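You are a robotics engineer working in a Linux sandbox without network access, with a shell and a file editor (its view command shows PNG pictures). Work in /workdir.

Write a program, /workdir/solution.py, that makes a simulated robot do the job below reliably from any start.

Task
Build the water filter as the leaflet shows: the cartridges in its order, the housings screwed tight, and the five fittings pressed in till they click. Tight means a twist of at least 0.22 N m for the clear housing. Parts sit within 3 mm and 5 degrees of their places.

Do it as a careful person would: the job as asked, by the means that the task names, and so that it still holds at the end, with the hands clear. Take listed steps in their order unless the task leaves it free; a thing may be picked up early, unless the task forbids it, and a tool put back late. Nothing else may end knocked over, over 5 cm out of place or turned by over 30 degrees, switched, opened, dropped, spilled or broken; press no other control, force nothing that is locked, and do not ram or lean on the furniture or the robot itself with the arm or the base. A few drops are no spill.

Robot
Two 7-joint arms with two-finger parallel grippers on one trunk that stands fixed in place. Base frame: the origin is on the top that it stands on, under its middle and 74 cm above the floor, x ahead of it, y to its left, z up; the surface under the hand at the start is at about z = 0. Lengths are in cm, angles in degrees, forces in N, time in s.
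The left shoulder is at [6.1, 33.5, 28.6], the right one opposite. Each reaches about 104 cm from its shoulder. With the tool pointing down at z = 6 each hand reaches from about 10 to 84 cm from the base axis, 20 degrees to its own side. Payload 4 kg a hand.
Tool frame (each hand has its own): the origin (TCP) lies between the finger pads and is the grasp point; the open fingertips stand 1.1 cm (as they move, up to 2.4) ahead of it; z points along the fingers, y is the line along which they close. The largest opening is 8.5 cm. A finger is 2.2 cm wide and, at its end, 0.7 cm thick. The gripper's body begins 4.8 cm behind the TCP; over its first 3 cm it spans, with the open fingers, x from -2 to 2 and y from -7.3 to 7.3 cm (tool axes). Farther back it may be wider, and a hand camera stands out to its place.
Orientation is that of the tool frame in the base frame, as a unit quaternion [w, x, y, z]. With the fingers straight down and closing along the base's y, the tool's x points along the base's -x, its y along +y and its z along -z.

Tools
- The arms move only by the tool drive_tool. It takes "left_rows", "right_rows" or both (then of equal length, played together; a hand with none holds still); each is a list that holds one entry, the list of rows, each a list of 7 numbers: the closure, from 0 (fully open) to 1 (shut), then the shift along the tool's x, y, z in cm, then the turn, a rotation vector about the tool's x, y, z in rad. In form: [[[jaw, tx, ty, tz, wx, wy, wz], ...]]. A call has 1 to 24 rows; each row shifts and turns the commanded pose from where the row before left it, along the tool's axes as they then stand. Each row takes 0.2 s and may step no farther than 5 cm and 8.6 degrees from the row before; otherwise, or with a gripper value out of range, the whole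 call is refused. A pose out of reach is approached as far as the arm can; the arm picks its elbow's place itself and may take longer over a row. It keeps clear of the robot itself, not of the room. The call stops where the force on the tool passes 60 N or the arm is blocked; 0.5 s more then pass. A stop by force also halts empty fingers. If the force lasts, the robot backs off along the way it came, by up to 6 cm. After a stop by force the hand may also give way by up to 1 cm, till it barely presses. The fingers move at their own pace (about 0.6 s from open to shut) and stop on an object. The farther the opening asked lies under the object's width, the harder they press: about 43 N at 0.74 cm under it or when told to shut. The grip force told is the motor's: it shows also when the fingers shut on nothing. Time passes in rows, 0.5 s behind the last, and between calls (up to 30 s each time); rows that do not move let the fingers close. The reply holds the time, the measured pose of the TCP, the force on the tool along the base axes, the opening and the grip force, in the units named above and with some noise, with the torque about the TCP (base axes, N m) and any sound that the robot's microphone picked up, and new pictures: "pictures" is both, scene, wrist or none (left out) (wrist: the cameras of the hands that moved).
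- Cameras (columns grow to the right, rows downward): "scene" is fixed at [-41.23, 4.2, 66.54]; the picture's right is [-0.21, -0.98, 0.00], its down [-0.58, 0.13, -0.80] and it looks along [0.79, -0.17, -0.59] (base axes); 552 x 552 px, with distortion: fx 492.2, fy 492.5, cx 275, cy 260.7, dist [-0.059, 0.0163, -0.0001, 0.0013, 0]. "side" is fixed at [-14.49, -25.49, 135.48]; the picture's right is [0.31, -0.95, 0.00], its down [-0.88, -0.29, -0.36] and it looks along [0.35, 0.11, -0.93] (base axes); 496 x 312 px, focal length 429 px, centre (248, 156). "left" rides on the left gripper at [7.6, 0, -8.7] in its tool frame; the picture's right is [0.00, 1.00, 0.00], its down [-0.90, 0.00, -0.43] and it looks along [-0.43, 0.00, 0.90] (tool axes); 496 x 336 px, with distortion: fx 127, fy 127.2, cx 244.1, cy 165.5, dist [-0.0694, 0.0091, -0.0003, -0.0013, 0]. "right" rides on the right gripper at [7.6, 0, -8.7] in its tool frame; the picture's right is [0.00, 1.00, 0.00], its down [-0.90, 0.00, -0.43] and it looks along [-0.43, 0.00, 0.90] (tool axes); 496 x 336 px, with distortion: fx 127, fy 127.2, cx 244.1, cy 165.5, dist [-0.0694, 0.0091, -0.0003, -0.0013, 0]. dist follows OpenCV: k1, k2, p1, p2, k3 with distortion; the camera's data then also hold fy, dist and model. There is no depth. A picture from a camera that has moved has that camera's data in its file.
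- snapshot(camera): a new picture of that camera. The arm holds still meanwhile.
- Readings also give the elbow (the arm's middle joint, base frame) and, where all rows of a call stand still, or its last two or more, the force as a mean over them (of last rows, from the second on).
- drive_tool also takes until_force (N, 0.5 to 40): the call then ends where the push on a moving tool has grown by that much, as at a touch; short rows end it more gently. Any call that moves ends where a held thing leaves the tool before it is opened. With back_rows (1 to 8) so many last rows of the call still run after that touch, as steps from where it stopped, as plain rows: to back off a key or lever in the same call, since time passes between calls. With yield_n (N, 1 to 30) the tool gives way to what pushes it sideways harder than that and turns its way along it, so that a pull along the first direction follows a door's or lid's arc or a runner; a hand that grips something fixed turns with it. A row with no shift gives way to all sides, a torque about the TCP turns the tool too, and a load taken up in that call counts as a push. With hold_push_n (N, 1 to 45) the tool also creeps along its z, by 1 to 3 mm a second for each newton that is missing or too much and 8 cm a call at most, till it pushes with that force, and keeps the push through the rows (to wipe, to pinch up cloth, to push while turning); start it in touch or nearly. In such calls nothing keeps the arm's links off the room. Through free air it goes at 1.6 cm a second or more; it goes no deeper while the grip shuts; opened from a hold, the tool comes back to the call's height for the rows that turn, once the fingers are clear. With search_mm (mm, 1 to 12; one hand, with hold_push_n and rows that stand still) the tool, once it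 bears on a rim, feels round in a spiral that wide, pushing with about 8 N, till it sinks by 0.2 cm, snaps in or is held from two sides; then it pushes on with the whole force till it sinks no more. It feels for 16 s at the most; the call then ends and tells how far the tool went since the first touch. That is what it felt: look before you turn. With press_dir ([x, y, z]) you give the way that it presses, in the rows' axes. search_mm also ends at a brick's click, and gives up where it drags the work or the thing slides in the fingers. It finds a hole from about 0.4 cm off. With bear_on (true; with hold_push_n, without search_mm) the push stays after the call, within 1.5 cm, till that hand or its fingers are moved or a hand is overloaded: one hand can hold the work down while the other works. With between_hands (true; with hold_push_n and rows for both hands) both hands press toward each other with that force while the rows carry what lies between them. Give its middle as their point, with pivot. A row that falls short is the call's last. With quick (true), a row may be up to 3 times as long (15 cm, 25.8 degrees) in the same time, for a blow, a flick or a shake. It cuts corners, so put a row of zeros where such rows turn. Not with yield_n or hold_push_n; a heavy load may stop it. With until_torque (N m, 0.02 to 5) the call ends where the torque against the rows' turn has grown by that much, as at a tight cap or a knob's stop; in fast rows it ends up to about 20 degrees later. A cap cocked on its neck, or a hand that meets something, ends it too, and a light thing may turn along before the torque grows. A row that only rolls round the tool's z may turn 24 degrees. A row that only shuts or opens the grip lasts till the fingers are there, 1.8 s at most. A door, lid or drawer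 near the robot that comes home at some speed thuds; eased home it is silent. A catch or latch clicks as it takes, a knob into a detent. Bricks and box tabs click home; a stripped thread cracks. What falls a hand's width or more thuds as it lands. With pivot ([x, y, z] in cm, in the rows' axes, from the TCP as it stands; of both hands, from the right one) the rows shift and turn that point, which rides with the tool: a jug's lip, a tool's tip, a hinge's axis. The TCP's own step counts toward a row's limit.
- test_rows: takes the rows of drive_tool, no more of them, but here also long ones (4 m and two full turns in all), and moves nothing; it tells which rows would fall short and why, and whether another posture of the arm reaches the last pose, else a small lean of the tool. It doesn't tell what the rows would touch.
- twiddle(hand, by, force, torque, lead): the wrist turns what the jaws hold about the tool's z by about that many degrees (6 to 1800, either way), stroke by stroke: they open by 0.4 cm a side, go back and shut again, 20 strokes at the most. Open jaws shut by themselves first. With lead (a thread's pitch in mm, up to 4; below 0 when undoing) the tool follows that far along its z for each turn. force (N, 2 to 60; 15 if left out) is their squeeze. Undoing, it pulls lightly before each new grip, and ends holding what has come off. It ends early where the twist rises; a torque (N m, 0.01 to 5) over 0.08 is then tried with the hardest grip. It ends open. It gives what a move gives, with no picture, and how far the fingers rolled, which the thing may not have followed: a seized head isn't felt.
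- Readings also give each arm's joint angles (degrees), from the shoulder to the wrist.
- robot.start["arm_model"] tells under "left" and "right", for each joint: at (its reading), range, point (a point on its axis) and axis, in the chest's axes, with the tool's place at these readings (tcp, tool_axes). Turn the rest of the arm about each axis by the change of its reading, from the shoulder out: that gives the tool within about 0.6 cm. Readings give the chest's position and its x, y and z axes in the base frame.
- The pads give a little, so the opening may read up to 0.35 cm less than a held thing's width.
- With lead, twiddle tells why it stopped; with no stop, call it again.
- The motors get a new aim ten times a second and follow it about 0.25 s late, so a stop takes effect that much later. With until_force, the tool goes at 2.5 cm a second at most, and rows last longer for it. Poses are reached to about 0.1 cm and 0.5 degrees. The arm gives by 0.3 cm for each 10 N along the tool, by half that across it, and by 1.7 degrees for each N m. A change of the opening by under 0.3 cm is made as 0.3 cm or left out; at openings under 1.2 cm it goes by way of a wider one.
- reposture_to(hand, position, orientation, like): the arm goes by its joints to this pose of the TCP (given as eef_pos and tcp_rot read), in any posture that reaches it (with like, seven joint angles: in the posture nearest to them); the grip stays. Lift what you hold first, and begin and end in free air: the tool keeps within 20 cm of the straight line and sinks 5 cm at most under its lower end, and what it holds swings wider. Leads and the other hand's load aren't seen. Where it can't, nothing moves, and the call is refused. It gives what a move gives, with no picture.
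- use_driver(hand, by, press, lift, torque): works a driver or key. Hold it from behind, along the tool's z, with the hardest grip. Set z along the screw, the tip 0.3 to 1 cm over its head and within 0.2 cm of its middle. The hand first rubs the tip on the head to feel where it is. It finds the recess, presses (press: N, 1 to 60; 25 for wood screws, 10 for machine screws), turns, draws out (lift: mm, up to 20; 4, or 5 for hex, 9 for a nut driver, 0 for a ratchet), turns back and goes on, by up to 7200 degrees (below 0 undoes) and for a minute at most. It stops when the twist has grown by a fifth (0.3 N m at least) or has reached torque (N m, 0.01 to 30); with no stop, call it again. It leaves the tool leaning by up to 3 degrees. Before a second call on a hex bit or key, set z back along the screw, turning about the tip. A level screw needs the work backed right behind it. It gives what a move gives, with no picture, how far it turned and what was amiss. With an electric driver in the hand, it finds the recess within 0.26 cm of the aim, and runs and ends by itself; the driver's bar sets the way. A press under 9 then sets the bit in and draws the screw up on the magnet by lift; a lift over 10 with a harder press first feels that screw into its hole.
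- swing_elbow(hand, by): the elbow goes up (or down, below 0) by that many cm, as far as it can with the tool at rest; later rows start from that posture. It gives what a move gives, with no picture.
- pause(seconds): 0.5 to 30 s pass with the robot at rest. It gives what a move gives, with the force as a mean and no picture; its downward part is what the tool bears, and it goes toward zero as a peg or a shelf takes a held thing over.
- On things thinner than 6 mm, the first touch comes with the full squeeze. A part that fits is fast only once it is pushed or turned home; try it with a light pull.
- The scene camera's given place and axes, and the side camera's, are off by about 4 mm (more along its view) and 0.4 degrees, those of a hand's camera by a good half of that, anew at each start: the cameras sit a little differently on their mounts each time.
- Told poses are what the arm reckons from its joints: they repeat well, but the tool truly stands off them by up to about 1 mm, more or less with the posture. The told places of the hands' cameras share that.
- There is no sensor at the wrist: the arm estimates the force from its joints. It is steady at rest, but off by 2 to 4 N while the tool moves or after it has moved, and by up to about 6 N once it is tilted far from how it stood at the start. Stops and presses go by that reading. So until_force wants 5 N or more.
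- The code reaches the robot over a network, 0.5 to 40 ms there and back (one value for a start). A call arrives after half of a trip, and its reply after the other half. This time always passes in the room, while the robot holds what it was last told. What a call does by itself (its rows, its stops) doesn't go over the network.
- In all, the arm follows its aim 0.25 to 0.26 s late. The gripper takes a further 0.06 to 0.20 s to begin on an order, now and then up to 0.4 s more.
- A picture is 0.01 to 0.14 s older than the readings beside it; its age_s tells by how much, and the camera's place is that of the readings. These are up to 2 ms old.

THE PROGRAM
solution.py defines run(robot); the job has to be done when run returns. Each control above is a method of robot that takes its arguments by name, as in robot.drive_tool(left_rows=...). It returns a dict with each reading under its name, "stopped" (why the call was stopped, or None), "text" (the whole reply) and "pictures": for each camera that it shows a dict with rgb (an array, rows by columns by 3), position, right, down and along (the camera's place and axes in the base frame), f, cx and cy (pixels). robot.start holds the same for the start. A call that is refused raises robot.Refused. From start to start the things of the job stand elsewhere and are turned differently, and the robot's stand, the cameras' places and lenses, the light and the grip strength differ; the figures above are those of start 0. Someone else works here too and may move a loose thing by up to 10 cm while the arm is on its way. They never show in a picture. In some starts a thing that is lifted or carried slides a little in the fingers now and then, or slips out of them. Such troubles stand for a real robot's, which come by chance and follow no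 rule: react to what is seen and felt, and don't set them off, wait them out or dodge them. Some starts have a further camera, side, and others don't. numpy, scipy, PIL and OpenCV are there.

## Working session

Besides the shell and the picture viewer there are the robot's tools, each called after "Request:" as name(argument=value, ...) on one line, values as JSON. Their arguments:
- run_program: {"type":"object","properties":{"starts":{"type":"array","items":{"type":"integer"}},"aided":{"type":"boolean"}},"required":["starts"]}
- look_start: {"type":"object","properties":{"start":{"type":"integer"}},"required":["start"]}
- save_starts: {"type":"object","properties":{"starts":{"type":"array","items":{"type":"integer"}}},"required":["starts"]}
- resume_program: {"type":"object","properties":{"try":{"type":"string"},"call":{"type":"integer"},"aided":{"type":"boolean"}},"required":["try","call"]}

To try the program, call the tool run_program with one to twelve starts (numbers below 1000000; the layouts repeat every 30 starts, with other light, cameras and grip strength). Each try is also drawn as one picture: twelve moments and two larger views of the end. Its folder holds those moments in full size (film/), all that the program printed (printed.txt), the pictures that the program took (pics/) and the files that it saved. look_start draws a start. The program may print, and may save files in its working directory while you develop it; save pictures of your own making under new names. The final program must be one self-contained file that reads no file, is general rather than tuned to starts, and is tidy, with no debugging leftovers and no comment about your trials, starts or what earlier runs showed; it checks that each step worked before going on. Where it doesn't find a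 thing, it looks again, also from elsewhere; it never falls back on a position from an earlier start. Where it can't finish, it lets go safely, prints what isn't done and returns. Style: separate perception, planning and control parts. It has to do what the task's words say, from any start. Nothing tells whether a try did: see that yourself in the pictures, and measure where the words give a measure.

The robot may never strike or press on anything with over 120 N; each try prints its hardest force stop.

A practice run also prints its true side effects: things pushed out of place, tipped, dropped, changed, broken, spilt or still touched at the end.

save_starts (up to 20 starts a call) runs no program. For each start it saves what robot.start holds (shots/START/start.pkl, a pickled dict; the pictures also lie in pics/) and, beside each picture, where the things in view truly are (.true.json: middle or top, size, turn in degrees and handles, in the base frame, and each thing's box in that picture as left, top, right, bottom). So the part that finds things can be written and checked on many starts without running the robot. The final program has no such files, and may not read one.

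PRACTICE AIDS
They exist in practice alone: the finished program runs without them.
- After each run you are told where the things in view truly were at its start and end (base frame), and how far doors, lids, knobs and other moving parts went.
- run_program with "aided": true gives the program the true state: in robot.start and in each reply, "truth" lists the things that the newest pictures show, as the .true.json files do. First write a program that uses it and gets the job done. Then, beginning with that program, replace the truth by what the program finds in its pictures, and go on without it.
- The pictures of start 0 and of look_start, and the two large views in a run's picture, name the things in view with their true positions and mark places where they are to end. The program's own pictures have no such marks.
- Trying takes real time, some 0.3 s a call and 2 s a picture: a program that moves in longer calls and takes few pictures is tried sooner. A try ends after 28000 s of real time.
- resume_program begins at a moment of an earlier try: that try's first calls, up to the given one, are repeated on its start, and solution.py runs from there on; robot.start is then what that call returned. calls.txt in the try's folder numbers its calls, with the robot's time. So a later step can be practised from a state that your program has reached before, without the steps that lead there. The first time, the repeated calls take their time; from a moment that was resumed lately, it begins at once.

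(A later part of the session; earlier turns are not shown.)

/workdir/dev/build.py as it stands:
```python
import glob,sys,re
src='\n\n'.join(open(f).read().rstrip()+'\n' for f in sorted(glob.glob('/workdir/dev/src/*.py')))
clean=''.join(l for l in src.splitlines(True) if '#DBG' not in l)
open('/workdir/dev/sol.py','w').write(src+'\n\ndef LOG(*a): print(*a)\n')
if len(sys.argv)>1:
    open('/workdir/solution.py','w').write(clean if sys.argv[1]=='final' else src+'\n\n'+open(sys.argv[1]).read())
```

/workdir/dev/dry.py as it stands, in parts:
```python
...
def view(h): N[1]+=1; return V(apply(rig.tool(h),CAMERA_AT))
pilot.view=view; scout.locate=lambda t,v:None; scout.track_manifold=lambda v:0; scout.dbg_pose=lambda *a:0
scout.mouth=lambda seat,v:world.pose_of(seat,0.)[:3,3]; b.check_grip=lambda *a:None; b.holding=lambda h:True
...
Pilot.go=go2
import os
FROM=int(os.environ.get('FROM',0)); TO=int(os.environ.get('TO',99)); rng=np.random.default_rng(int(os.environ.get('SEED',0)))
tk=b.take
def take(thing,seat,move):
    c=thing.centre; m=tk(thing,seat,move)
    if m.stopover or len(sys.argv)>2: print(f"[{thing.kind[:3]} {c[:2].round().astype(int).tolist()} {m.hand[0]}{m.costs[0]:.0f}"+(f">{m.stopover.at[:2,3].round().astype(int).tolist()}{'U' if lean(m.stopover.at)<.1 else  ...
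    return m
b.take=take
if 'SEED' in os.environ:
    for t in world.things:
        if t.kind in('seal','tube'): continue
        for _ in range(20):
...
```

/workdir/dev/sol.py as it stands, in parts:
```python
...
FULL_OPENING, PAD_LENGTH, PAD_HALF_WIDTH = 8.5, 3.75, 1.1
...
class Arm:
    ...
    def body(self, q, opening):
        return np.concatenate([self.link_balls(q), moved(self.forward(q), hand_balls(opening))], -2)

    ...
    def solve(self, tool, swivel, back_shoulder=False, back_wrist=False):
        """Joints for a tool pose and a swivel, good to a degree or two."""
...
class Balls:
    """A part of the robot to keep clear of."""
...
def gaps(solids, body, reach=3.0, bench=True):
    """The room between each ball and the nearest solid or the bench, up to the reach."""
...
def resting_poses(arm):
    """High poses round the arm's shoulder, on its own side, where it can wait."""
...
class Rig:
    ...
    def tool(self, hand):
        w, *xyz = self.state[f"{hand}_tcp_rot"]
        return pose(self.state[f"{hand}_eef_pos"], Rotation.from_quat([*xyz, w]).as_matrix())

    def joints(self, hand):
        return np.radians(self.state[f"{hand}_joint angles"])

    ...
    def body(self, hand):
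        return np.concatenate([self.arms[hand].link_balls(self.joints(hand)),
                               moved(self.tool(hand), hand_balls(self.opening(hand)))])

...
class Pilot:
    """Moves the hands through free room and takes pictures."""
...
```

```bash
cd /workdir/dev; sed -i 's/scout.locate=lambda t,v:None;/scout.measure=lambda t,v:True; scout.still_there=lambda *a:True;/' dry.py; python3 build.py; W=900 FROM=12 TO=15 ./dd 028_start15 028_start16; echo; cat src/e_motion.py
```

```text
RAI DET REP DET REP the housing of socket 1: the left hand finds no way RAI DET REP [hou [7, -16] l14>[28, -15]U] hou19 DET REP DET REP the housing of socket 2: the left hand finds no way [hou [20, -23] r15>[45, 53]U] hou8 RAI DET REP DET REP the housing of socket 3: the left hand finds no way RAI DET REP DET REP the housing of socket 3: the left hand finds no way DET REP DET REP the housing of socket 3: the left hand finds no way DET REP DET REP the housing of socket 3: the left hand finds no way DET REP DET REP the housing of socket 3: the left hand finds no way FAILED the housing of socket 3 L028_start15 calls [130, 23] t 313 
RAI [hou [22, -28] l6>[13, -20]U] RAI CLE RAI CLE CLE DET CLE REP CLE DET CLE REP CLE the housing of socket 1: the left hand finds no way CLE CLE DET CLE REP DET CLE REP CLE the housing of socket 1: the left hand finds no way [hou [13, -20] l4>[33, 65]U] RAI hou22 [hou [24, -8] l6>[13, -17]U] RAI [hou [4, 17] r9>[29, -12]] RAI [hou [31, -7] l7>[13, -17]U] RAI hou9 L028_start16 calls [194, 32] t 306 

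# ======================================================================================
# Planning: free room and paths
# ======================================================================================

ROW_STEP, ROW_TURN, ROW_ROLL = 4.7, 8.2 * DEG, 23 * DEG
TRAVEL_MARGIN, TRAVEL_HEIGHT = 1.2, 13.0


class Block:
    """A box to keep clear of."""

    def __init__(self, frame, low, high, margin=0.0):
        self.frame = frame @ pose(np.add(low, high) / 2)
        self.half, self.margin = np.subtract(high, low) / 2, margin
        extent = np.abs(self.frame[:3, :3]) @ self.half + margin
        self.low, self.high = self.frame[:3, 3] - extent, self.frame[:3, 3] + extent

    def distance(self, points):
        out = np.abs((points - self.frame[:3, 3]) @ self.frame[:3, :3]) - self.half
        return norm(np.maximum(out, 0)) + np.minimum(out.max(-1), 0) - self.margin


class Drums:
    """A shape to keep clear of."""

    def __init__(self, shape, at, margin=0.0):
        self.shape, self.back, self.margin = shape, inverse(at), margin
        hull = apply(at, shape.hull)
        self.low, self.high = hull.min(0) - margin, hull.max(0) + margin

    def distance(self, points):
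        shape = self.shape
        line = apply(self.back, points)[:, None] - shape.a
        along = dot(line, shape.axis)
        out = np.sqrt(np.maximum(dot(line, line) - along ** 2, 0)) - shape.radius
        beyond = np.abs(along - shape.length / 2) - shape.length / 2
        inside = np.minimum(np.maximum(out, beyond), 0)
        return (np.hypot(np.maximum(out, 0), np.maximum(beyond, 0)) + inside).min(1) - self.margin


class Balls:
    """A part of the robot to keep clear of."""

    def __init__(self, body, margin=0.0):
        self.centres, self.radii = body[:, :3], body[:, 3] + margin
        self.low = (self.centres - self.radii[:, None]).min(0)
        self.high = (self.centres + self.radii[:, None]).max(0)

    def distance(self, points):
        return (cdist(points, self.centres) - self.radii).min(1)


def gaps(solids, body, reach=3.0, bench=True):
    """The room between each ball and the nearest solid or the bench, up to the reach."""
    flat = body.reshape(-1, 4)
    points, radii = flat[:, :3], flat[:, 3]
    gap = np.minimum(points[:, 2] - radii, reach) if bench else np.full(len(flat), float(reach))
    if len(flat):
        low, high = (np.ascontiguousarray(points.T) + side * (radii + reach) for side in (-1, 1))
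        least, most = low.min(1), high.max(1)
        for solid in solids:
            if (solid.low < most).all() and (solid.high > least).all():
                near = np.flatnonzero((low[1] < solid.high[1]) & (high[1] > solid.low[1]) & (low[2] < solid.high[2]))
                near = near[(low[0, near] < solid.high[0]) & (high[0, near] > solid.low[0])]
                if len(near):
                    gap[near] = np.minimum(gap[near], solid.distance(points[near]) - radii[near])
    return gap.reshape(body.shape[:-1])


def link_gap(arm, solids, q):
    """The room round the arm's links; its column counts from the forearm on, its upper arm for the hand."""
    links, hand = arm.link_balls(q), moved(arm.forward(q), PALM[-9:])
    gap = np.minimum(gaps(solids, links[..., 2:, :]).min(-1), gaps([Balls(arm.column)], links[..., 7:, :]).min(-1))
    line = hand[..., :, None, :] - links[..., None, 1:5, :] * [1, 1, 1, -1]
    return np.minimum(gap, (norm(line[..., :3]) - line[..., 3]).min((-1, -2)))


def turned_over(q):
    """How far the wrist or the shoulder has gone over to its other side, from 0 to 1."""
    return np.maximum(ramp(np.abs(q[..., 4]), 100 * DEG, 140 * DEG),
                      ramp(np.abs(q[..., 2]), 60 * DEG, 100 * DEG) * ramp(-q[..., 1], -5 * DEG, 5 * DEG))


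def strain(arm, q):
    """A cost, in seconds, for postures near the joints' limits."""
    return (0.012 * np.maximum(22 - arm.spare(q) / DEG, 0) ** 2 + 0.6 * np.sum((q[..., ::2] / np.pi) ** 4, -1)
            + 6 * turned_over(q))


def reach_cost(arm, solids, tools):
    """How awkward each tool pose is for the arm in its best posture; infinite where it can't be had."""
    cost = np.full(tools.shape[:-2], np.inf)
    span = norm(arm.wrist(tools) - arm.shoulder)
    near = (span > 25.0) & (span < arm.upper + arm.fore - 1.0)
    swivels = np.array([0, -25, 25]) * DEG
    q = arm.solve(tools[near][:, None], swivels + np.zeros((near.sum(), 1)))
    bend = arm.limits[5, 1] - np.abs(q[..., 5])
    room = link_gap(arm, solids, q)
    each = 2 * np.abs(swivels) + 1.2 * (3 - room) + 0.1 * np.maximum(15 - bend / DEG, 0)
    for azimuth in (92 * DEG, 112 * DEG):
        beyond = np.abs(q[..., 0]) > azimuth
        passing = np.c_[np.copysign(azimuth, q[beyond, 0]), q[beyond, 1:]]
        each[beyond] += 20 * (gaps(solids, arm.link_balls(passing)[:, 2:]).min(1, initial=3) < 0)
    each = np.where((bend > 4 * DEG) & (room > 0.5), each, np.inf).min(-1, initial=np.inf)
    cost[near] = (each + 0.6 * np.maximum(29 - span[near], 0) + 0.4 * np.maximum(span[near] - 67, 0)
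                  + arm.backward(arm.wrist(tools[near])))
    for wrists in arm.dead_ends:
        cost[near] += 12 * ramp(cdist(arm.wrist(tools[near]), wrists).min(1), 12, 3)
    return cost


def rows_needed(poses, step=ROW_STEP, turn=ROW_TURN):
    """The rows that each leg between the poses takes."""
    a, b = poses[..., :-1, :, :], poses[..., 1:, :, :]
    cosine = (np.sum(a[..., :3, :3] * b[..., :3, :3], (-1, -2)) - 1) / 2
    return np.maximum(norm((b - a)[..., :3, 3]) / step, np.arccos(np.clip(cosine, -1, 1)) / turn)


def resample(poses, step=ROW_STEP, turn=ROW_TURN):
    """Evenly spaced poses along a chain of poses, from its first to its last."""
    poses = np.asarray(poses)
    marks = np.r_[0, np.cumsum(rows_needed(poses, step, turn) + 1e-6)]
    place = np.interp(np.linspace(0, marks[-1], int(np.ceil(marks[-1])) + 1), marks, np.arange(len(poses)))
    leg = np.minimum(place.astype(int), len(poses) - 2)
    a, b, share = poses[leg], poses[leg + 1], (place - leg)[:, None]
    twist = to_rotvec(np.swapaxes(a[:, :3, :3], 1, 2) @ b[:, :3, :3])
    return pose(a[:, :3, 3] + share * (b - a)[:, :3, 3], a[:, :3, :3] @ from_rotvec(share * twist))


def tool_rotation(yaw, tilt=np.zeros(3)):
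    """The tool pointing down, turned about the vertical and then tilted by a level rotation vector."""
    return from_rotvec(tilt) @ about(EZ, yaw) @ DOWN


def yaw_and_tilt(tool):
    tilt = swing(-EZ, tool[..., :3, 2])
    return heading((np.swapaxes(tilt, -1, -2) @ tool[..., :3, :3])[..., 1]) - np.pi / 2, to_rotvec(tilt)


def routes(arm, start, goals, laps, heights, bulges):
    """Chains of poses that rise, swing round the shoulder and sink; laps adds whole turns of the tool."""
    share = np.r_[0, 0, np.linspace(0, 1, 17), 1, 1]
    risen = np.r_[0, 0.5, np.ones(17), 0.5, 0]

    def blend(a, b):
        return a + np.multiply.outer(b - a, share)

    (yaw0, tilt0), (yaw1, tilt1) = yaw_and_tilt(start), yaw_and_tilt(goals)
    tilt = tilt0 + share[:, None] * (tilt1 - tilt0)[:, None]
    rotation = tool_rotation(blend(yaw0, yaw0 + wrap(yaw1 - yaw0) + 2 * np.pi * laps), tilt)
    wrist0, wrist1 = arm.wrist(start) - arm.shoulder, arm.wrist(goals) - arm.shoulder
    radius = blend(norm(wrist0[:2]), norm(wrist1[:, :2])) + np.outer(bulges, np.sin(np.pi * share))
    tcp = arm.shoulder + radius[..., None] * direction(blend(heading(wrist0), heading(wrist1)))
    tcp = tcp + arm.hand * rotation[..., 2]
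    low = blend(start[2, 3], goals[:, 2, 3])
    high = np.outer(np.maximum(start[2, 3], heights), 1 - share) + np.outer(np.maximum(goals[:, 2, 3], heights), share)
    tcp[..., 2] = low + risen * (high - low)
    return pose(tcp, rotation)


@dataclass
class Path:
    cost: float
    goal: int
    poses: np.ndarray
    joints: np.ndarray


def find_path(arm, solids, q, start, body, goals, costs, tails=None):
    """The cheapest free path to one of the goals, from which the arm can go on through that goal's tail."""
    own = solids + [Balls(arm.column, 0.5)]
    for bulges, lifts in (((0,), (0, 6, 13, 21)), ((-9, 0, 10), (0, 10, 20, 30))):
        index, laps, bulge, lift = grid(np.arange(len(goals)), (-1, 0, 1), bulges, lifts)
        turn = wrap(yaw_and_tilt(goals)[0] - yaw_and_tilt(start)[0])[index] + 2 * np.pi * laps
        level = np.minimum(start[2, 3], goals[index, 2, 3])
        keep = (np.abs(turn) < 345 * DEG) & ((lift == 0) | (level + lift < 45))
        index, laps, bulge, lift, level = index[keep], laps[keep], bulge[keep], lift[keep], level[keep]
        chains = routes(arm, start, goals[index], laps, level + lift, bulge)
        moves = chains.shape[1]
        cost = costs[index] + 0.2 * rows_needed(chains).sum(1)
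        if tails is not None:
            chains = np.concatenate([chains, tails[index]], 1)
        joints = np.zeros(chains.shape[:2] + (7,))
        joints[:, 0], alive = q, np.arange(len(chains))
        for k in range(1, chains.shape[1]):
            joints[alive, k], miss = arm.follow(joints[alive, k - 1], chains[alive, k], 2 if k < moves else 3)
            alive = alive[(arm.spare(joints[alive, k]) > min(3 * DEG, arm.spare(q) - 0.3 * DEG)) & (miss < 2.5)]
        ends = joints[alive, moves - 1:]
        cost[alive] += (strain(arm, ends).max(1) + 1.5 * arm.swivel(ends[:, 0]) ** 2
                        + 0.4 * np.abs(np.diff(joints[alive, :, :6], axis=1)).max(2).sum(1)
                        + 1.5 * np.maximum(12 * DEG - joints[alive, 1:, 1], 0).mean(1))
        best = None
        for i in alive[np.argsort(cost[alive])][:150]:
            if best is not None and cost[i] > best.cost:
                break
            poses = resample(chains[i, :moves])
            extra = path_risk(arm, solids, own, body, poses, joints[i])
            if np.isfinite(extra) and (best is None or cost[i] + extra < best.cost):
                best = Path(cost[i] + extra, index[i], poses, joints[i, :moves])
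        if best is not None:
            return best
    return None


def path_risk(arm, solids, own, body, poses, joints):
    """A cost for passing things closely or travelling low; infinite where the path isn't free."""
    swept = moved(resample(poses, 1.3, 5 * DEG), body)
    room = gaps(own, swept).min(1)
    ends = min(room[0], room[-1])
    if room.min() < min(TRAVEL_MARGIN, ends - 0.1):
        return np.inf
    links = link_gap(arm, solids, joints)
    if links.min() < min(0.8, links[0] - 0.1):
        return np.inf
    place = swept[:, :, :2].mean(1)
    away = np.minimum(norm(place - place[0]), norm(place - place[-1])) > 7
    low = np.maximum(TRAVEL_HEIGHT - (swept[..., 2] - swept[..., 3]).min(1), 0)
    return 1.0 * (ends - room.min()) + 1.0 * (3 - links.min()) + 0.02 * np.sum(low * away)


def pick_goals(arm, solids, start, body, tools, costs, count=20):
    """The indices of the most promising tool poses that are free and in reach, and what each costs."""
    costs = costs + reach_cost(arm, solids, tools)
    good = np.flatnonzero(np.isfinite(costs))
    room = gaps(solids + [Balls(arm.column, 0.5)], moved(tools[good], body)).min(1, initial=3)
    costs[good] += np.where(room > TRAVEL_MARGIN, 0.5 * (3 - room), np.inf)
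    trip = 0.2 * rows_needed(np.stack([np.broadcast_to(start, tools.shape), tools], 1))[:, 0]
    order = np.argsort(costs + 0.6 * trip)[:count]
    order = order[np.isfinite(costs[order])]
    return order, costs[order]


def looking_poses(solids, target, distance, earlier=(), yaw=None):
    """Tool poses whose camera has the target in view, and how poor each view is."""
    tilts = np.concatenate([np.zeros((1, 3))] + [size * DEG * direction(np.arange(6) * np.pi / 3) for size in (22, 42)])
    yaws, tilt, side, far = grid(np.arange(12) * np.pi / 6, np.arange(len(tilts)), (-0.42, 0, 0.42), (1.0, 1.45))
    rotation = tool_rotation(yaws, tilts[tilt])
    ray = (rotation @ unit(np.stack([np.full_like(side, -0.2), side, np.ones_like(side)], -1))[..., None])[..., 0]
    eye = target - distance * far[:, None] * ray
    cost = 2 * norm(tilts[tilt]) + 5 * (far - 1) + 12 * np.maximum(np.arccos(-ray[:, 2]) - 40 * DEG, 0)
    for other in earlier:
        apart = np.arccos(np.clip(ray @ unit(target - other), -1, 1))
        cost += 10 * np.maximum(42 * DEG - apart, 0)
    if yaw is not None:
        cost += 8 * np.abs(wrap(yaws - yaw))
    sight = target - np.linspace(2.5, distance, 9)[:, None] * ray[:, None]
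    room = gaps(solids, np.concatenate([sight, np.zeros(sight.shape[:2] + (1,))], -1), bench=False).min(1)
    return pose(eye - rotation @ CAMERA_AT, rotation), cost + 3 * np.maximum(1.5 - room, 0) + 8 * (room < 0)


def resting_poses(arm):
    """High poses round the arm's shoulder, on its own side, where it can wait."""
    angle, size, yaw = grid(np.array([-25, 0, 25, 50, 80, 110, 135]) * DEG * np.sign(arm.shoulder[1]), np.arange(5),
                            np.arange(4) * np.pi / 2)
    radius, z, tilt = np.array([(34, 17, 0), (40, 24, 0), (48, 22, 0), (46, 36, 0), (57, 54, 35)])[size].T
    tcp = arm.shoulder * [1, 1, 0] + radius[:, None] * direction(angle) + z[:, None] * EZ
    return pose(tcp, tool_rotation(yaw + angle, tilt[:, None] * DEG * direction(angle - np.pi / 2)))
```

```bash
cd /workdir/dev; cat whyno.py; cat src/c_robot.py; FROM=12 TO=13 timeout 500 python3 dry.py 028_start15 v 2>&1 | cut -c1-260 | head -50
```

```text
from tv import *
from collections import Counter
def why(hand,goals,costs,tails,solids,body,q,start,arm):
    print(' from q',np.degrees(q).round(),start[:3,3],'to',goals[0,:3,3],'q',np.degrees(arm.solve(goals[0],np.zeros(()))).round())
    C=Counter(); pr=sol.path_risk
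    def name(s): return type(s).__name__+str(((s.low+s.high)/2).round().astype(int).tolist())
    def f(arm,solids,own,body,poses,joints):
        swept=moved(resample(poses,1.3,5*DEG),body); room=gaps(own,swept).min(1); ends=min(room[0],room[-1])
        if room.min()<min(TRAVEL_MARGIN,ends-.1): C['hand '+name(min(own,key=lambda s:gaps([s],swept,bench=False).min()))]+=1
        else: C['link '+name(min(solids,key=lambda s:link_gap(arm,[s],joints).min()))+' %d'%link_gap(arm,[],joints).min()]+=1
        return np.inf
    sol.path_risk=f; find_path(arm,solids,q,start,body,goals,costs,tails); sol.path_risk=pr; print(' ',C.most_common(5))
# The hand, in the tool's frame. Bodies are sets of balls: rows of x, y, z, radius.
FULL_OPENING, PAD_LENGTH, PAD_HALF_WIDTH = 8.5, 3.75, 1.1
CAMERA_AT = np.array([7.6, 0.0, -8.7])


def tip_reach(opening):
    """How far the fingertips stand ahead of the TCP."""
    return np.sqrt(5.7 ** 2 - (3.7 - (FULL_OPENING - opening) / 2) ** 2) - 3.24


def balls(xs, ys, zs, radius):
    points = np.stack(grid(xs, ys, zs), -1)
    return np.c_[points, np.full(len(points), radius)]


def strut(a, b, count, xs, radius):
    return np.concatenate([balls(xs, [y], [z], radius) for y, z in np.linspace(a, b, count)])


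def finger_balls(opening):
    face, tip = opening / 2, tip_reach(opening)
    knee, heel = (face + 0.77, tip - 4.45), (face + 2.57, tip - 5.1)
    crank = (1 - opening / FULL_OPENING) * 0.8 - 0.12
    knuckle = (3.06 + 3.17 * np.cos(crank), -8.35 + 3.17 * np.sin(crank))
    one = np.concatenate([
        balls([-0.75, 0, 0.75], [face + 0.36], tip - np.array([0.36, 1.1, 1.85]), 0.36),
        balls([-1.1, 1.1], [face, face + 0.7], [tip], 0.0),
        balls([-0.65, 0.65], [face + 0.68], tip - np.array([2.5, 3.4]), 0.68),
        strut(knee, heel, 3, [-1.25, 0, 1.25], 0.72),
        strut(heel, knuckle, 5, [-1.25, 0, 1.25], 0.72)[3:],
        strut((1.32, -7.75), knee, 6, [-1.25, 1.25], 0.7)[4:-2]])
    return np.concatenate([one, one * [1, -1, 1, 1]])


PALM = np.concatenate([
    balls([0], [-1, 1], [-6.7], 1.95), balls([0], [-2.6, 0, 2.6], [-8.3], 2.1),
    balls([-1.9, 1.9], [-1.2, 1.2], [-10.7], 1.9), balls([0], [0], [-12.2, -14.5], 4.0),
    balls([-4.4], [-1.3, 1.3], [-9.5, -11.0], 1.5), balls([6.6], [-3.0, 0, 3.0], [-15.6], 2.4)])
CAMERA_BODY = np.array([[8.4, 0, -10.1, 2.1], [5.5, 0, -11.8, 1.2]])


def hand_balls(opening):
    return np.concatenate([finger_balls(opening), PALM, CAMERA_BODY])


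def moved(t, body):
    points = apply(t, body[:, :3])
    return np.concatenate([points, np.broadcast_to(body[:, 3:], points.shape[:-1] + (1,))], -1)


MAST_FOOT = np.concatenate([
    np.c_[2.9 * direction(np.arange(10) * np.pi / 5) + 2.2 * EZ, np.full(10, 2.6)], balls([0], [0], [6], 3.0),
    balls(np.linspace(-9.8, 6.5, 11), [-1.5, 1.5], [9.8], 1.4)])
MAST_POLE = np.concatenate([np.c_[np.linspace((0.5, 0, 12), (-18, 0, 78), 24), np.full(24, 2.4)],
                            balls([-13], [-4.5, 4.5], [82], 6.0)])


class Arm:
    """Kinematics of one arm. All methods take stacks of joint vectors or poses."""

    LINKS = ((1, 0.0, 6.0), (2, 0.2, 5.2), (2, 0.38, 4.9), (2, 0.56, 4.9), (2, 0.76, 5.0), (3, 0.0, 6.6),
             (4, 0.28, 4.9), (4, 0.5, 4.4), (4, 0.73, 4.3), (5, 0.0, 5.6), (6, 0.2, 4.2), (6, 0.34, 4.0),
             (6, 0.46, 4.0))

    def __init__(self, model, chest):
        self.limits = np.radians(model["range"])
        self.points, self.axes = np.array(model["point"]) + chest, unit(np.array(model["axis"]))
        self.tool = pose(np.array(model["tcp"]) + chest,
                         Rotation.from_matrix(np.array(model["tool_axes"]).T).as_matrix())
        for i in range(6, -1, -1):
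            back = about(self.axes[i], -np.radians(model["at"][i]))
            self.points[i:] = (self.points[i:] - self.points[i]) @ back.T + self.points[i]
            self.axes[i:] = self.axes[i:] @ back.T
            self.tool = turned(self.tool, back, self.points[i])
        self.shoulder = self.points[1]
        self.upper, self.fore, self.hand = np.diff(np.r_[self.points[1::2, 2], self.tool[2, 3]])
        self.column = balls(self.points[:1, 0], self.points[:1, 1], np.arange(1, 30, 3.5), 5.2)
        self.radii = np.array([link[2] for link in self.LINKS])
        self.dead_ends = []

    def _chain(self, q):
        rotation, shift = np.eye(3), np.zeros(3)
        points, axes = [], []
        for i in range(7):
            points.append(np.broadcast_to(rotation @ self.points[i] + shift, q.shape[:-1] + (3,)))
            rotation = rotation @ about(self.axes[i], q[..., i])
            shift = points[-1] - rotation @ self.points[i]
            axes.append(rotation @ self.axes[i])
        return np.stack(points, -2), np.stack(axes, -2), pose(shift, rotation) @ self.tool

    def forward(self, q):
        return self._chain(q)[2]

    def link_balls(self, q):
        points, _, tool = self._chain(q)
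        stops = [points[..., 1, :], points[..., 3, :], points[..., 5, :], tool[..., :3, 3]]
        centres = np.stack([stops[(j - 1) // 2] * (1 - f) + stops[(j + 1) // 2] * f for j, f, _ in self.LINKS], -2)
        return np.concatenate([centres, np.broadcast_to(self.radii[:, None], centres.shape[:-1] + (1,))], -1)

    def body(self, q, opening):
        return np.concatenate([self.link_balls(q), moved(self.forward(q), hand_balls(opening))], -2)

    def follow(self, q, target, rounds=2):
        """The joints that reach the target with the least motion, as the robot picks them, and the miss."""
        for _ in range(rounds):
            points, axes, tool = self._chain(q)
            e = target[..., :3, :3] @ np.swapaxes(tool[..., :3, :3], -1, -2)
            error = np.concatenate([(target - tool)[..., :3, 3] / 30,
                                    (e[..., [2, 0, 1], [1, 2, 0]] - e[..., [1, 2, 0], [2, 0, 1]]) / 2], -1)
            jt = np.concatenate([np.cross(axes, tool[..., None, :3, 3] - points) / 30, axes], -1)
            gram = np.swapaxes(jt, -1, -2) @ jt + 1e-3 * np.eye(6)
            q = q + (jt @ np.linalg.solve(gram, error[..., None]))[..., 0]
        return q, norm(error) * 30

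    def wrist(self, tool):
        return tool[..., :3, 3] - self.hand * tool[..., :3, 2]

    def _elbow_axes(self, wrist):
        line = unit(wrist - self.shoulder)
        up = unit(EZ - line * line[..., 2:])
        return line, up, np.cross(up, line)

    def swivel(self, q):
        """How far the elbow is swung from its highest place about the line from shoulder to wrist."""
        points = self._chain(q)[0]
        _, up, side = self._elbow_axes(points[..., 5, :])
        elbow = points[..., 3, :] - self.shoulder
        return np.arctan2(dot(elbow, side), dot(elbow, up))

    def solve(self, tool, swivel, back_shoulder=False, back_wrist=False):
        """Joints for a tool pose and a swivel, good to a degree or two."""
        def angles(m, flip):
            a = np.stack([np.arctan2(m[..., 1, 2], m[..., 0, 2]), np.arccos(np.clip(m[..., 2, 2], -1, 1)),
                          np.arctan2(m[..., 2, 1], -m[..., 2, 0])], -1)
            return a * [1, -1, 1] + [np.pi, 0, np.pi] if flip else a

        wrist = self.wrist(tool)
        line, up, side = self._elbow_axes(wrist)
        bend = np.arccos(np.clip((norm(wrist - self.shoulder) ** 2 - self.upper ** 2 - self.fore ** 2)
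                                 / (2 * self.upper * self.fore), -1, 1))
        out = np.cos(swivel)[..., None] * up + np.sin(swivel)[..., None] * side
        rise = np.arctan2(self.fore * np.sin(bend), self.upper + self.fore * np.cos(bend))[..., None]
        z, y = np.cos(rise) * line + np.sin(rise) * out, np.cross(out, line)
        upper = np.stack([np.cross(y, z), y, z], -1)
        rest = np.swapaxes(upper @ about(EY, bend), -1, -2) @ tool[..., :3, :3] @ self.tool[:3, :3].T
        q = np.concatenate([angles(upper, back_shoulder), np.broadcast_to(bend, z.shape[:-1])[..., None],
                            angles(rest, back_wrist)], -1)
        return wrap(q * np.sign(self.axes.sum(1)))

    def backward(self, points):
        """A cost for reaching behind the shoulder, or across the mast."""
        outward = heading(points - self.shoulder) * np.sign(self.shoulder[1])
        return 0.15 * np.maximum(np.abs(outward - 12 * DEG) / DEG - 95, 0)

    def spare(self, q):
        """The least angle left to a joint's limit; the stretched elbow counts as a limit too."""
        room = np.minimum(q - self.limits[:, 0], self.limits[:, 1] - q)
        return np.minimum(room.min(-1), q[..., 3] - 14 * DEG)
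RAI DET REP DET REP 
NOWAY left come_before other [33. 12. 13. 60. -5. 73. 94.] [58. -9. 54.]
 from q [ 52.  48. -33.  65.  25.  74.  76.] [ 28.58 -21.11  17.53] to [ 32.31 -29.3    9.82] q [80. 68.  0. 37. 30. 83. 73.]
  [('link Balls[28, -24, 58] 3', 177), ('hand Balls[28, -24, 58]', 3)]
the housing of socket 1: the left hand finds no way
RAI DET REP [hou [7, -16] l14>[28, -15]U] [hou [28, -15] r2] hou24 L028_start15 calls [50, 9] t 104
```

```bash
cd /workdir/dev; cat src/fg_grips.py src/f_world.py
```

```text
# ======================================================================================
# Planning: grips and moves
# ======================================================================================

MOST_TILT, AWKWARD = 63 * DEG, 24.0
LIFT, HOVER, SPREAD = 4.5, 2.0, 2.2


@dataclass
class Grips:
    """Tool poses in a part's frame and their costs, by grip and by azimuth round the part.

    For each grip also the width between the pads and the opening with which the fingers come and go.
    """
    tools: np.ndarray
    costs: np.ndarray
    widths: np.ndarray
    openings: np.ndarray

    def __getitem__(self, index):
        return Grips(*(values[index] for values in vars(self).values()))


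@dataclass
class Stance:
    """A pose of a part, the height that fingertips must stay above, and how far it rises to be clear.

    With some slack the fingers may brush what stands next to it.
    """
    at: np.ndarray
    floor: float
    rise: float = LIFT
    tilt: float = MOST_TILT
    faces: int = 0
    slack: float = 0.0


@dataclass
class Move:
    """Ways in which one hand can take a part, best first. Without a stop-over the part goes to its seat."""
    hand: str
    tools: np.ndarray
    costs: np.ndarray
    widths: np.ndarray
    openings: np.ndarray
    stopover: Stance = None


def all_round(tips, pitches, costs, widths, openings, count=24):
    """Grips from the places of the fingertips and the tool's pitch against the part's axis."""
    rotation = about(EY, pitches) @ DOWN
    tools = pose(tips - tip_reach(widths)[:, None] * rotation[..., 2], rotation)
    tools = spun(np.arange(count) * 2 * np.pi / count) @ tools[:, None]
    return Grips(tools, np.tile(costs[:, None], count), widths, openings)


def on_edge(point, pitches):
    """Places of the fingertips' middle that put their lowest edge on a point."""
    return point + (PAD_HALF_WIDTH * np.sign(pitches))[:, None] * (about(EY, pitches) @ DOWN)[..., 0]


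def fitting_round(kind, grips):
    """The grips, without those in which the hand would meet the part anywhere but with its pads."""
    part = [Drums(BULKS[kind], np.eye(4))]
    count = None if kind == "tap" else 1
    for width in np.unique(grips.widths):
        body = np.concatenate([finger_balls(width + 0.6)]
                              + [hand_balls(width + SPREAD) + [0, 0, -back, 0.15] for back in (0, 3)])
        alike = np.flatnonzero(grips.widths == width)
        for batch in np.array_split(alike, len(alike) // 40 + 1):
            room = gaps(part, moved(grips.tools[batch, :count], body), 0.1, False).min(-1)
            grips.costs[batch] += np.where(room > 0, 0, np.inf)
    return grips[np.isfinite(grips.costs).any(1)]


@lru_cache(None)
def grips_of(kind):
    """All grips across a part's axis in which a stretch of one of its drums lies well on the pads."""
    if kind == "seal":
        pitches = np.arange(-3, 4) * 12 * DEG
        tips = on_edge(np.array([0, 2.64, 0.04]), pitches) - np.outer(np.sign(pitches), 0.5 * DOWN[0])
        return all_round(tips, pitches, 8 * np.abs(pitches), np.full(7, 0.65), np.full(7, SPREAD))
    shape = BULKS[kind]
    top = shape.hull[:, 2].max()
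    pitches, heights, depths = grid(np.arange(-10, 11) * 15 * DEG, np.arange(0.1, top, max(0.12, top / 36)),
                                    (-0.3, -0.15, 0, 0.12, 0.25, 0.45, 0.7, 1.1, 1.8))
    rotation = about(EY, pitches) @ DOWN
    tips = heights[:, None] * EZ + depths[:, None] * rotation[..., 2]
    finger = apply(pose(tips, rotation), balls(np.linspace(-1.2, 1.2, 13), [0], np.arange(-4.1, 0.15, 0.2), 0)[:, :3])
    half = np.sqrt(np.maximum(shape.girth(finger[..., 2]) ** 2 - finger[..., 0] ** 2, 0)).max(1)
    axis = np.arange(0.025, top, 0.05)
    x, _, z = np.moveaxis(apply(inverse(pose(tips, rotation)), np.outer(axis, EZ)), -1, 0)
    bite = np.minimum(PAD_HALF_WIDTH - np.abs(x), np.minimum(-z, z + PAD_LENGTH))
    contact = (bite > 0.05) & (shape.girth(axis) > np.maximum(half[:, None] - 0.01, 0))
    hold, bite = np.clip(0.05 * contact.sum(1), 0.01, 2.4), (bite * contact).max(1)
    lever = np.abs(contact @ axis / np.maximum(contact.sum(1), 1) - top / 2) * np.abs(np.sin(pitches))
    costs = 2.5 / hold + 3 * np.maximum(0.8 - bite, 0) + 0.4 * lever + 0.2 * depths
    widths = 2 * (shape.girth(axis) * contact).max(1)
    good = (hold > 0.45) & (bite > 0.25) & ((kind != "housing") | (widths < 4) | (np.abs(pitches) > 25 * DEG))
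    grips = all_round(tips[good], pitches[good], costs[good], widths[good], widths[good] + SPREAD,
                      10 if kind == "knob" else 24)
    if kind == "knob":
        flat_or_corner = np.outer(grips.widths > 2.5, np.resize([1, -1], 10))
        grips.tools = grips.tools @ pose(0.15 * flat_or_corner[..., None] * EY)
    return fitting_round(kind, grips)


@lru_cache(None)
def presses_of(kind):
    """Tool poses that put the fingertips where a part is pressed: on its top, its ring or its shoulder."""
    height, opening = {"seal": (0.5, 5.15), "tap": (3.6, 1.3)}.get(kind, (SHAPES[kind].hull[:, 2].max(), 0.0))
    pitches = np.array([-55, -45, -35, 35, 45, 55] if kind == "tap" else [-36, -24, -12, 0, 12, 24, 36]) * DEG
    openings = np.full(len(pitches), opening)
    grips = all_round(on_edge(height * EZ, pitches), pitches, 4 * np.abs(pitches), openings, openings)
    if kind == "tap":
        raised = moved(shifted(grips.tools, 0.4 * EZ), hand_balls(opening))
        grips.costs[gaps([Drums(SHAPES[kind], np.eye(4))], raised, 0.5, False).min(-1) < 0.2] = np.inf
    return grips


def way_out(tools, widths):
    """The tool drawn back along its fingers till they are clear of the part."""
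    return tools @ pose(np.multiply.outer(-4.0 - widths / 2, EZ))


def rough_costs(grips, stance):
    """What each grip costs on a part in this stance, as far as its tilt and its fingertips' height tell."""
    tools = stance.at @ grips.tools
    x, y, z, height = np.moveaxis(tools[..., 2, :], -1, 0)
    tilt = np.arccos(np.clip(-z, -1, 1))
    spare = (height + z * tip_reach(grips.widths)[:, None] - PAD_HALF_WIDTH * np.abs(x)
             - (grips.openings[:, None] / 2 + 0.7) * np.abs(y) - stance.floor)
    costs = grips.costs / 2 + 2.5 * tilt ** 2 + 10 * np.abs(y) + 4 * np.maximum(0.25 - spare, 0)
    return np.where((tilt < stance.tilt) & (spare > 0), costs, np.inf)


def stance_costs(arm, solids, grips, stance):
    """What each grip costs an arm on a part in this stance; infinite where the hand can't come, stand and go."""
    costs = rough_costs(grips, stance)
    tools = stance.at @ grips.tools
    stops = np.stack([tools, shifted(tools, stance.rise * EZ), way_out(tools, grips.widths[:, None])], 2)
    own = solids + [Balls(arm.column, 0.5)]
    fingers = len(finger_balls(0))
    for opening in np.unique(grips.openings):
        live = np.isfinite(costs) & (grips.openings == opening)[:, None]
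        body = moved(stops[live], hand_balls(opening))
        near = gaps(own, body[..., :fingers, :], 1.0, False).min((1, 2), initial=1)
        far = gaps(own, body[..., fingers:, :], 2.0).min((1, 2), initial=2)
        costs[live] += np.where((near > 0.05 - stance.slack) & (far > 0.5 - stance.slack / 4),
                                2 * (1 - near) + 1.5 * (2 - far) + 20 * np.maximum(-near, 0), np.inf)
    live = np.isfinite(costs)
    costs[live] += reach_cost(arm, solids, stops[live]).max(1, initial=0)
    return costs


def facing_cost(faces, angle):
    miss = np.abs(wrap(faces * angle)) / max(faces, 1)
    return 5 * (miss > 2 * DEG) + 3 * miss


def shortlist(grips, source, target):
    """For each pitch, width and azimuth the best grip and one elsewhere on the part, each also with less spread."""
    rough = rough_costs(grips, source) + rough_costs(grips, target).min(1, keepdims=True)
    family = np.unique(np.c_[grips.tools[:, 0, :3, 2], grips.widths].round(2), axis=0, return_inverse=True)[1].ravel()
    places, chosen = grips.tools[:, 0, :3, 3], set()
    for kin in (np.flatnonzero(family == f) for f in range(family.max() + 1)):
        costs = rough[kin]
        for _ in range(2):
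            best = costs.argmin(0)
            chosen |= set(kin[best[np.isfinite(costs.min(0))]])
            costs = np.where(cdist(places[kin], places[kin[best]]) > 0.8, costs, np.inf)
    grips = grips[np.tile(np.array(sorted(chosen), int), 2)]
    grips.openings[len(chosen):] -= 1.3
    grips.costs[len(chosen):] += 2.5
    return grips


def best_move(arms, solids, grips, source, target):
    """The cheapest way to take a part from one stance to another in one grip, or None."""
    grips, best = shortlist(grips, source, target), None
    count = grips.costs.shape[1]
    turns = facing_cost(target.faces, np.subtract.outer(np.arange(count), np.arange(count)) * 2 * np.pi / count)
    for hand, arm in arms.items():
        near = solids + [Balls(a.column, 0.5) for a in arms.values() if a is not arm]
        costs = stance_costs(arm, near, grips, source)
        live = np.isfinite(costs).any(1)
        costs[live] += (stance_costs(arm, near, grips[live], target)[:, None] + turns).min(2, initial=np.inf)
        g, a = np.unravel_index(np.argsort(costs, None)[:min(20, np.isfinite(costs).sum())], costs.shape)
        if len(g) and (best is None or costs[g[0], a[0]] < best.costs[0]):
            best = Move(hand, grips.tools[g, a], costs[g, a], grips.widths[g], grips.openings[g])
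    return best


def free_spots(world, solids, arms, near, size, count):
    """Places on the bench with room round them that these arms reach with ease."""
    cells = box_points(BENCH_LOW + 7, BENCH_HIGH - 7, 2.5)
    points = apply(world.room, np.c_[cells, np.zeros(len(cells))])
    room = np.min([gaps(solids, np.c_[points + z * EZ, np.zeros(len(points))], 16, False) for z in (1, 8)], 0)
    room = np.minimum(room, gaps(world.walls(), np.c_[points, np.full(len(points), 9)], 16, False)) - size / 2
    costs = 0.7 * np.maximum(9 - room, 0) + 0.02 * norm(points - near) + np.where(room > 2.5, 0, np.inf)
    for arm in arms:
        costs += 0.4 * np.maximum(np.abs(norm((points - arm.shoulder)[:, :2]) - 46) - 8, 0) + 2 * arm.backward(points)
    spots = []
    while len(spots) < count and np.isfinite(costs.min()):
        spots.append(points[costs.argmin()])
        costs[norm(points - spots[-1]) < 9] = np.inf
    return spots


def rests_on_the_way(kind):
    """The ways in which a part can be set down safely, the more upright one first."""
    return [UPRIGHT, LYING] if kind in (*STANDING, "housing") else [RESTS["tap"][0] if kind == "tap" else LYING]


def stopovers(world, solids, arms, thing, rest, count=3):
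    """Stances on the bench for these arms. A lying part has its top toward one side of the first arm."""
    size = np.ptp(thing.shape.hull, axis=0)
    drop = 0.3 * (size[2] < 5 and thing.kind not in STANDING)
    for spot in free_spots(world, solids, arms, thing.centre, size[0] if rest == UPRIGHT else size[2], count):
        for yaw in [0] if rest == UPRIGHT else heading(arms[0].shoulder - spot) + np.array([50, -50, 110, -110]) * DEG:
            yield Stance(pose(spot + drop * EZ, about(EZ, yaw)) @ rest_pose(thing.kind, rest), floor_for(thing.kind, 0))


def floor_for(kind, level):
    return level if kind == "seal" else level + 0.1


def stance_of(world, thing):
    """How a part stands now, with the rims and ports that it may be standing among."""
    low = max(apply(thing.at, thing.shape.hull)[:, 2].min(), 0)
    over_plate = Block(world.manifold, PLATE_LOW, PLATE_HIGH + 20 * EZ).distance(thing.centre) < 0
    if over_plate and lean(thing.at) < 20 * DEG:
        fitting = FITS[thing.kind]
        floor = max(floor_for(thing.kind, low), fitting.fingers)
        return Stance(thing.at, floor, max(LIFT, fitting.entry + HOVER - low))
    return Stance(thing.at, floor_for(thing.kind, low))


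def seat_stance(world, seat):
    fitting = FITS[seat.kind]
    return Stance(world.pose_of(seat, fitting.release), fitting.fingers, fitting.entry + HOVER - fitting.release,
                  DEG if seat.kind == "housing" else MOST_TILT, FACES.get(seat.kind, 0))


def plan_move(arms, world, thing, seat, direct_only=False):
    """A move to the seat, or else to a stop-over. Fingers may brush other things only where nothing else works."""
    solids, grips, target = world.solids(without=[thing]), grips_of(thing.kind), seat_stance(world, seat)
    for slack in (0.0, 0.6, 1.2):
        source = replace(stance_of(world, thing), slack=slack)
        move = best_move(arms, solids, grips, source, target)
        if move and move.costs[0] < AWKWARD:
            return move
        if direct_only:
            return None
        moves = [move for move in (move, move_to_stopover(arms, world, thing, source, target)) if move]
        if moves:
            return min(moves, key=lambda move: move.costs[0])
    return None


def move_to_stopover(arms, world, thing, source, target):
    """The best move to a stance from which the seat can be reached, if need be by way of an upright stance."""
    solids, grips = world.solids(without=[thing]), grips_of(thing.kind)
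    around = solids + [Balls(arm.column) for arm in arms.values()]
    takers, bringers = ([arms[move.hand]] if move else []
                        for move in (best_move(arms, solids, grips, stance, stance) for stance in (source, target)))
    teams = [takers] if takers == bringers else [bringers + takers, takers]
    goals, offers = [(0.0, target)], []
    for rest in rests_on_the_way(thing.kind) if takers else []:
        onward = []
        for stance in (s for team in teams for s in stopovers(world, around, team, thing, rest)):
            first = best_move(arms, solids, grips, source, stance)
            if first or rest == UPRIGHT:
                seconds = ((cost, best_move(arms, solids, grips, stance, goal)) for cost, goal in goals)
                onward.append((next((cost + move.costs[0] for cost, move in seconds if move), 99), stance))
            if first and norm(stance.at - source.at).max() > 1:
                offers.append(replace(first, costs=first.costs + onward[-1][0], stopover=stance))
            if sum(offer.costs[0] < 99 for offer in offers) > (1 if rest == UPRIGHT else 3):
                break
        if any(offer.costs[0] < 99 for offer in offers):
            break
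        goals += sorted(onward, key=lambda goal: goal[0])[:1]
    return min(offers, key=lambda offer: offer.costs[0], default=None)
# ======================================================================================
# Planning: the things on the bench
# ======================================================================================

SURE = 0.22


@dataclass(eq=False)
class Thing:
    kind: str
    at: np.ndarray
    built: bool = False
    eyes: list = field(default_factory=list)

    @property
    def shape(self):
        return SHAPES[self.kind]

    @property
    def centre(self):
        return apply(self.at, self.shape.middle)

    def solid(self, margin=0.0):
        return Drums(BULKS[self.kind], self.at, margin)


@dataclass(eq=False)
class Seat:
    """A place on the manifold, the kind of part that belongs there, and the part once it is in."""
    kind: str
    place: tuple
    name: str
    thing: Thing = None
    done: bool = False


class Chances:
    """Where an opening may lie round its measured place, given the spots at which it was missed."""

    def __init__(self, centre):
        spots = box_points((-0.45, -0.45), (0.45, 0.45), 0.03)
        self.spots = centre + np.c_[spots, np.zeros(len(spots))]
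        self.odds = np.exp(-norm(spots) / 0.09)
        self.near = np.exp(-(cdist(spots, spots) / 0.06) ** 2 / 2)

    def rule_out(self, point):
        self.odds *= 1 - 0.6 * np.exp(-(norm((self.spots - point)[:, :2]) / 0.04) ** 2 / 2)

    def likeliest(self):
        return self.spots[(self.near @ self.odds).argmax()]


def seats_in_order(cartridges):
    """The leaflet's steps, for its order of the cartridges."""
    layers = (["seal"] * 3, ["tube"] * 3, cartridges, ["collar"] * 3, ["housing"] * 3)
    names = {name: f"{name} cartridge" for name in CARTRIDGES}
    seats = [Seat(kind, SOCKETS[i], f"the {names.get(kind, kind)} of socket {i + 1}")
             for layer in layers for i, kind in enumerate(layer)]
    return seats + [Seat(kind, PORTS[kind], f"the {kind}") for kind in ("plug", "gauge", "connector", "tap", "knob")]


class World:
    """Where everything is, as far as the pictures have shown."""

    def __init__(self, manifold):
        self.manifold = self.room = manifold
        self.leaflet, self.racks, self.things, self.surveyed = manifold @ LEAFLET_USUAL, {}, [], False

    def loose(self, kind=None):
        return [thing for thing in self.things if not thing.built and kind in (None, thing.kind)]

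    def missing(self, kind):
        return KIT[kind] - sum(thing.kind == kind for thing in self.things)

    def pose_of(self, seat, height):
        return self.manifold @ pose((*seat.place, height))

    def spin_of(self, thing):
        """How a part is turned about the vertical, against the manifold."""
        return heading((inverse(self.manifold) @ thing.at)[:3, 0])

    def assembly(self):
        """The manifold with the parts built onto it, as one shape."""
        back = inverse(self.manifold)
        return Shape(sum((placed(thing.shape.drums, back @ thing.at) for thing in self.things
                          if thing.built and thing.kind != "seal"), MANIFOLD.drums))

    def move_manifold(self, at):
        for thing in self.things:
            if thing.built:
                thing.at = at @ inverse(self.manifold) @ thing.at
        self.manifold = at

    def walls(self):
        return [Block(self.room, (-200, WALL_BACK, -1), (200, 200, 200)),
                Block(self.room, (WALL_RIGHT, -200, -1), (200, 200, 200))]

    def solids(self, without=()):
        half = LEAFLET_WIDTH / 2
        solids = [*self.walls(),
                  Block(self.leaflet @ LEAFLET_LEAN, (-half, 0, 0), (half, 25, LEAFLET_HEIGHT),
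                        0.6 if self.surveyed else 4.5),
                  Balls(MAST_FOOT, 0.3), Balls(MAST_POLE, 1.0),
                  Block(self.manifold, PLATE_LOW, PLATE_HIGH), Drums(MANIFOLD, self.manifold)]
        for name, at in self.racks.items():
            size = RACKS[name] + (0.3, 0.3, 0)
            solids.append(Block(at, size * (-0.5, -0.5, 0), size * (0.5, 0.5, 1) - 0.2 * (name == "seal") * EZ))
            solids += [Drums(PEGS, at)] * (name == "tube")
        return solids + [thing.solid() for thing in self.things if thing not in without]

    def plan_of(self, views, centre=None, radius=None):
        """The pictures laid flat over the whole bench or round a point."""
        if centre is not None:
            return Plan(views, centre[:2] - radius - 8, centre[:2] + radius + 8, 0.3 if radius < 8 else 0.4)
        corners = apply(self.room, np.c_[np.stack(grid(*zip(BENCH_LOW, BENCH_HIGH)), -1), np.zeros(4)])
        return Plan(views, corners.min(0)[:2], corners.max(0)[:2], 0.5)

    def open_bench(self, plan):
        half = LEAFLET_WIDTH / 2
        return (plan.within(self.room, BENCH_LOW, BENCH_HIGH) & ~plan.within(self.manifold, PLATE_LOW, PLATE_HIGH)
                & ~plan.within(self.leaflet, (-half, 0), (half, 40)))

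    def in_reach(self, plan, arms):
        """The cells of the open bench on which a hand could take a part."""
        apart = np.min([norm((plan.points - arm.shoulder)[..., :2]) for arm in arms.values()], 0)
        return self.open_bench(plan) & (apart > 8) & (apart < 72) & (norm(plan.points) > 8) & (plan.points[..., 0] > 0)

    def floors(self, plan, kind, without=(), anywhere=False):
        """The heights at which a part may rest, with the free cells and the ways of resting for each."""
        points = plan.points.reshape(-1, 3)
        free = np.ones(len(points), bool)
        for thing in self.things:
            if thing not in without:
                level = np.c_[points[:, :2], np.full(len(points), thing.centre[2]), np.zeros(len(points))]
                free &= gaps([thing.solid()], level, 1.0, bench=False) > 0.5
                free &= norm(points[:, :2] - thing.centre[:2]) > (3.2 if thing.kind == "seal" else 0)
        free = free.reshape(plan.points.shape[:2])
        bench, floors = self.open_bench(plan) & free, []
        for name, at in self.racks.items():
            top = plan.within(at, -RACKS[name] / 2, RACKS[name] / 2)
            bench &= ~plan.within(at, -RACKS[name] / 2 + 1, RACKS[name] / 2 - 1) | (kind == "tap")
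            if name == kind or anywhere:
                floors.append((float(RACKS[name][2]), top & free, RESTS[kind] if anywhere else [UPRIGHT]))
        if anywhere:
            plate = plan.within(self.manifold, PLATE_LOW, PLATE_HIGH) & free
            for port in PORTS.values():
                plate &= norm(plan.points - apply(self.manifold, (*port, 0))) > 1.5
            floors.append((PLATE_TOP, plate, RESTS[kind]))
        return floors + [(0.0, bench, [UPRIGHT] if kind in STANDING and not anywhere else RESTS[kind])]

    def has_room_for(self, thing):
        return all(norm(thing.centre - known.centre) > (2.6 if known.kind == thing.kind or not known.built else 1.0)
                   and known.solid().distance(thing.centre[None])[0] > 0 for known in self.things)

    def take_stock(self, plan, anywhere=False):
        """Adds the parts of the kit that the plan shows and that aren't known yet. Gives the doubtful finds."""
        doubtful = []
        for kind in KIT:
            missing = self.missing(kind)
            found = search(kind, plan, self.floors(plan, kind, (), anywhere), missing + 4) if missing else []
            for at, score in found:
                thing = Thing(kind, at)
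                if missing and self.has_room_for(thing):
                    missing -= 1
                    if score > SURE:
                        self.things.append(thing)
                    else:
                        doubtful.append(thing)
        return doubtful
```

```bash
cd /workdir/dev; cat > /tmp/patch.py <<'E'
s=open('dry.py').read()
s=s.replace("import os\n","""import os
if 'MR' in os.environ:
    mr=Pilot.make_room
    def mr2(self,hand,wanted,enough):
        now=gaps([Balls(wanted)],rig.body(hand)[2:],18,bench=False).min()
        arm=rig.arms[hand]; tools=resting_poses(arm); bodies=arm.body(arm.solve(tools,np.zeros(len(tools))),FULL_OPENING)[:,2:]
        room=gaps([Balls(wanted)],bodies,18,bench=False).min(1)
        x=mr(self,hand,wanted,enough); print('\\nMR',hand,'now %.1f'%now,enough,'best %.1f'%room.max(),tools[room.argmax(),:3,3].round(),'->',x,rig.tool(hand)[:3,3].round(),np.degrees(rig.joints(hand)).round(), 'room', np.sort(room)[::-4][:12].round(0)); return x
    Pilot.make_room=mr2
""",1)
open('dry.py','w').write(s)
E
python3 /tmp/patch.py; MR=1 FROM=12 TO=13 timeout 500 python3 dry.py 028_start15 v 2>&1 | cut -c1-260 | head -30
```

```text
MR right now 6.0 5.0 best 18.0 [ 12. -67.  17.] -> False [ 56. -10.  25.] [ 30.  21.  10.  96. -10.  42. 104.] room [18. 18. 18. 18. 18. 18. 18. 18. 18. 18. 18. 18.]

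MR right now -1.9 5.0 best 7.2 [-28. -67.  22.] -> True [58. -9. 54.] [33. 12. 13. 60. -5. 73. 94.] room [7. 6. 6. 5. 5. 5. 5. 4. 4. 4. 3. 3.]

MR right now 0.4 6.0 best 8.2 [-28. -67.  22.] -> False [58. -9. 54.] [33. 12. 13. 60. -5. 73. 94.] room [8. 7. 7. 6. 6. 6. 6. 5. 5. 5. 4. 3.]
RAI 
MR right now 1.4 6.0 best 8.2 [-28. -67.  22.] -> False [58. -9. 54.] [33. 12. 13. 60. -5. 73. 94.] room [8. 7. 7. 6. 6. 6. 6. 5. 5. 5. 4. 3.]

MR right now 10.5 6.0 best 18.0 [-10. -79.  22.] -> False [58. -9. 54.] [33. 12. 13. 60. -5. 73. 94.] room [18. 18. 18. 18. 18. 18. 18. 18. 18. 17. 17. 17.]
DET 
MR right now 1.4 6.0 best 8.2 [-28. -67.  22.] -> False [58. -9. 54.] [33. 12. 13. 60. -5. 73. 94.] room [8. 7. 7. 6. 6. 6. 6. 5. 5. 5. 4. 3.]
REP 
MR right now 10.1 6.0 best 18.0 [-10. -79.  22.] -> False [58. -9. 54.] [33. 12. 13. 60. -5. 73. 94.] room [18. 18. 18. 18. 18. 18. 17. 17. 17. 17. 17. 16.]
DET 
MR right now 1.4 6.0 best 8.2 [-28. -67.  22.] -> False [58. -9. 54.] [33. 12. 13. 60. -5. 73. 94.] room [8. 7. 7. 6. 6. 6. 6. 5. 5. 5. 4. 3.]
REP 
MR right now 1.3 6.0 best 8.2 [-28. -67.  22.] -> False [58. -9. 54.] [33. 12. 13. 60. -5. 73. 94.] room [8. 7. 7. 6. 6. 6. 6. 5. 5. 5. 4. 3.]

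NOWAY left come_before other [33. 12. 13. 60. -5. 73. 94.] [58. -9. 54.]
 from q [ 52.  48. -33.  65.  25.  74.  76.] [ 28.58 -21.11  17.53] to [ 32.31 -29.3    9.82] q [80. 68.  0. 37. 30. 83. 73.]
  [('link Balls[28, -24, 58] 3', 177), ('hand Balls[28, -24, 58]', 3)]
the housing of socket 1: the left hand finds no way

MR right now 4.9 5.0 best 14.0 [-10. -79.  22.] -> True [ 52. -34.  36.] [14. 21. 23. 72. -8. 89. 98.] room [14. 14. 13. 12. 12. 12. 12. 11. 11. 11. 11. 11.]
RAI 
MR right now 15.6 5.0 best 17.5 [ 50. -54.  22.] -> False [ 52. -34.  36.] [14. 21. 23. 72. -8. 89. 98.] room [18. 17. 17. 16. 16. 16. 15. 15. 15. 15. 15. 15.]
DET REP [hou [7, -16] l14>[28, -15]U] 
MR right now 18.0 5.0 best 18.0 [58. -9. 54.] -> False [ 52. -34.  36.] [14. 21. 23. 72. -8. 89. 98.] room [18. 18. 18. 18. 18. 18. 18. 18. 18. 18. 18. 18.]
```

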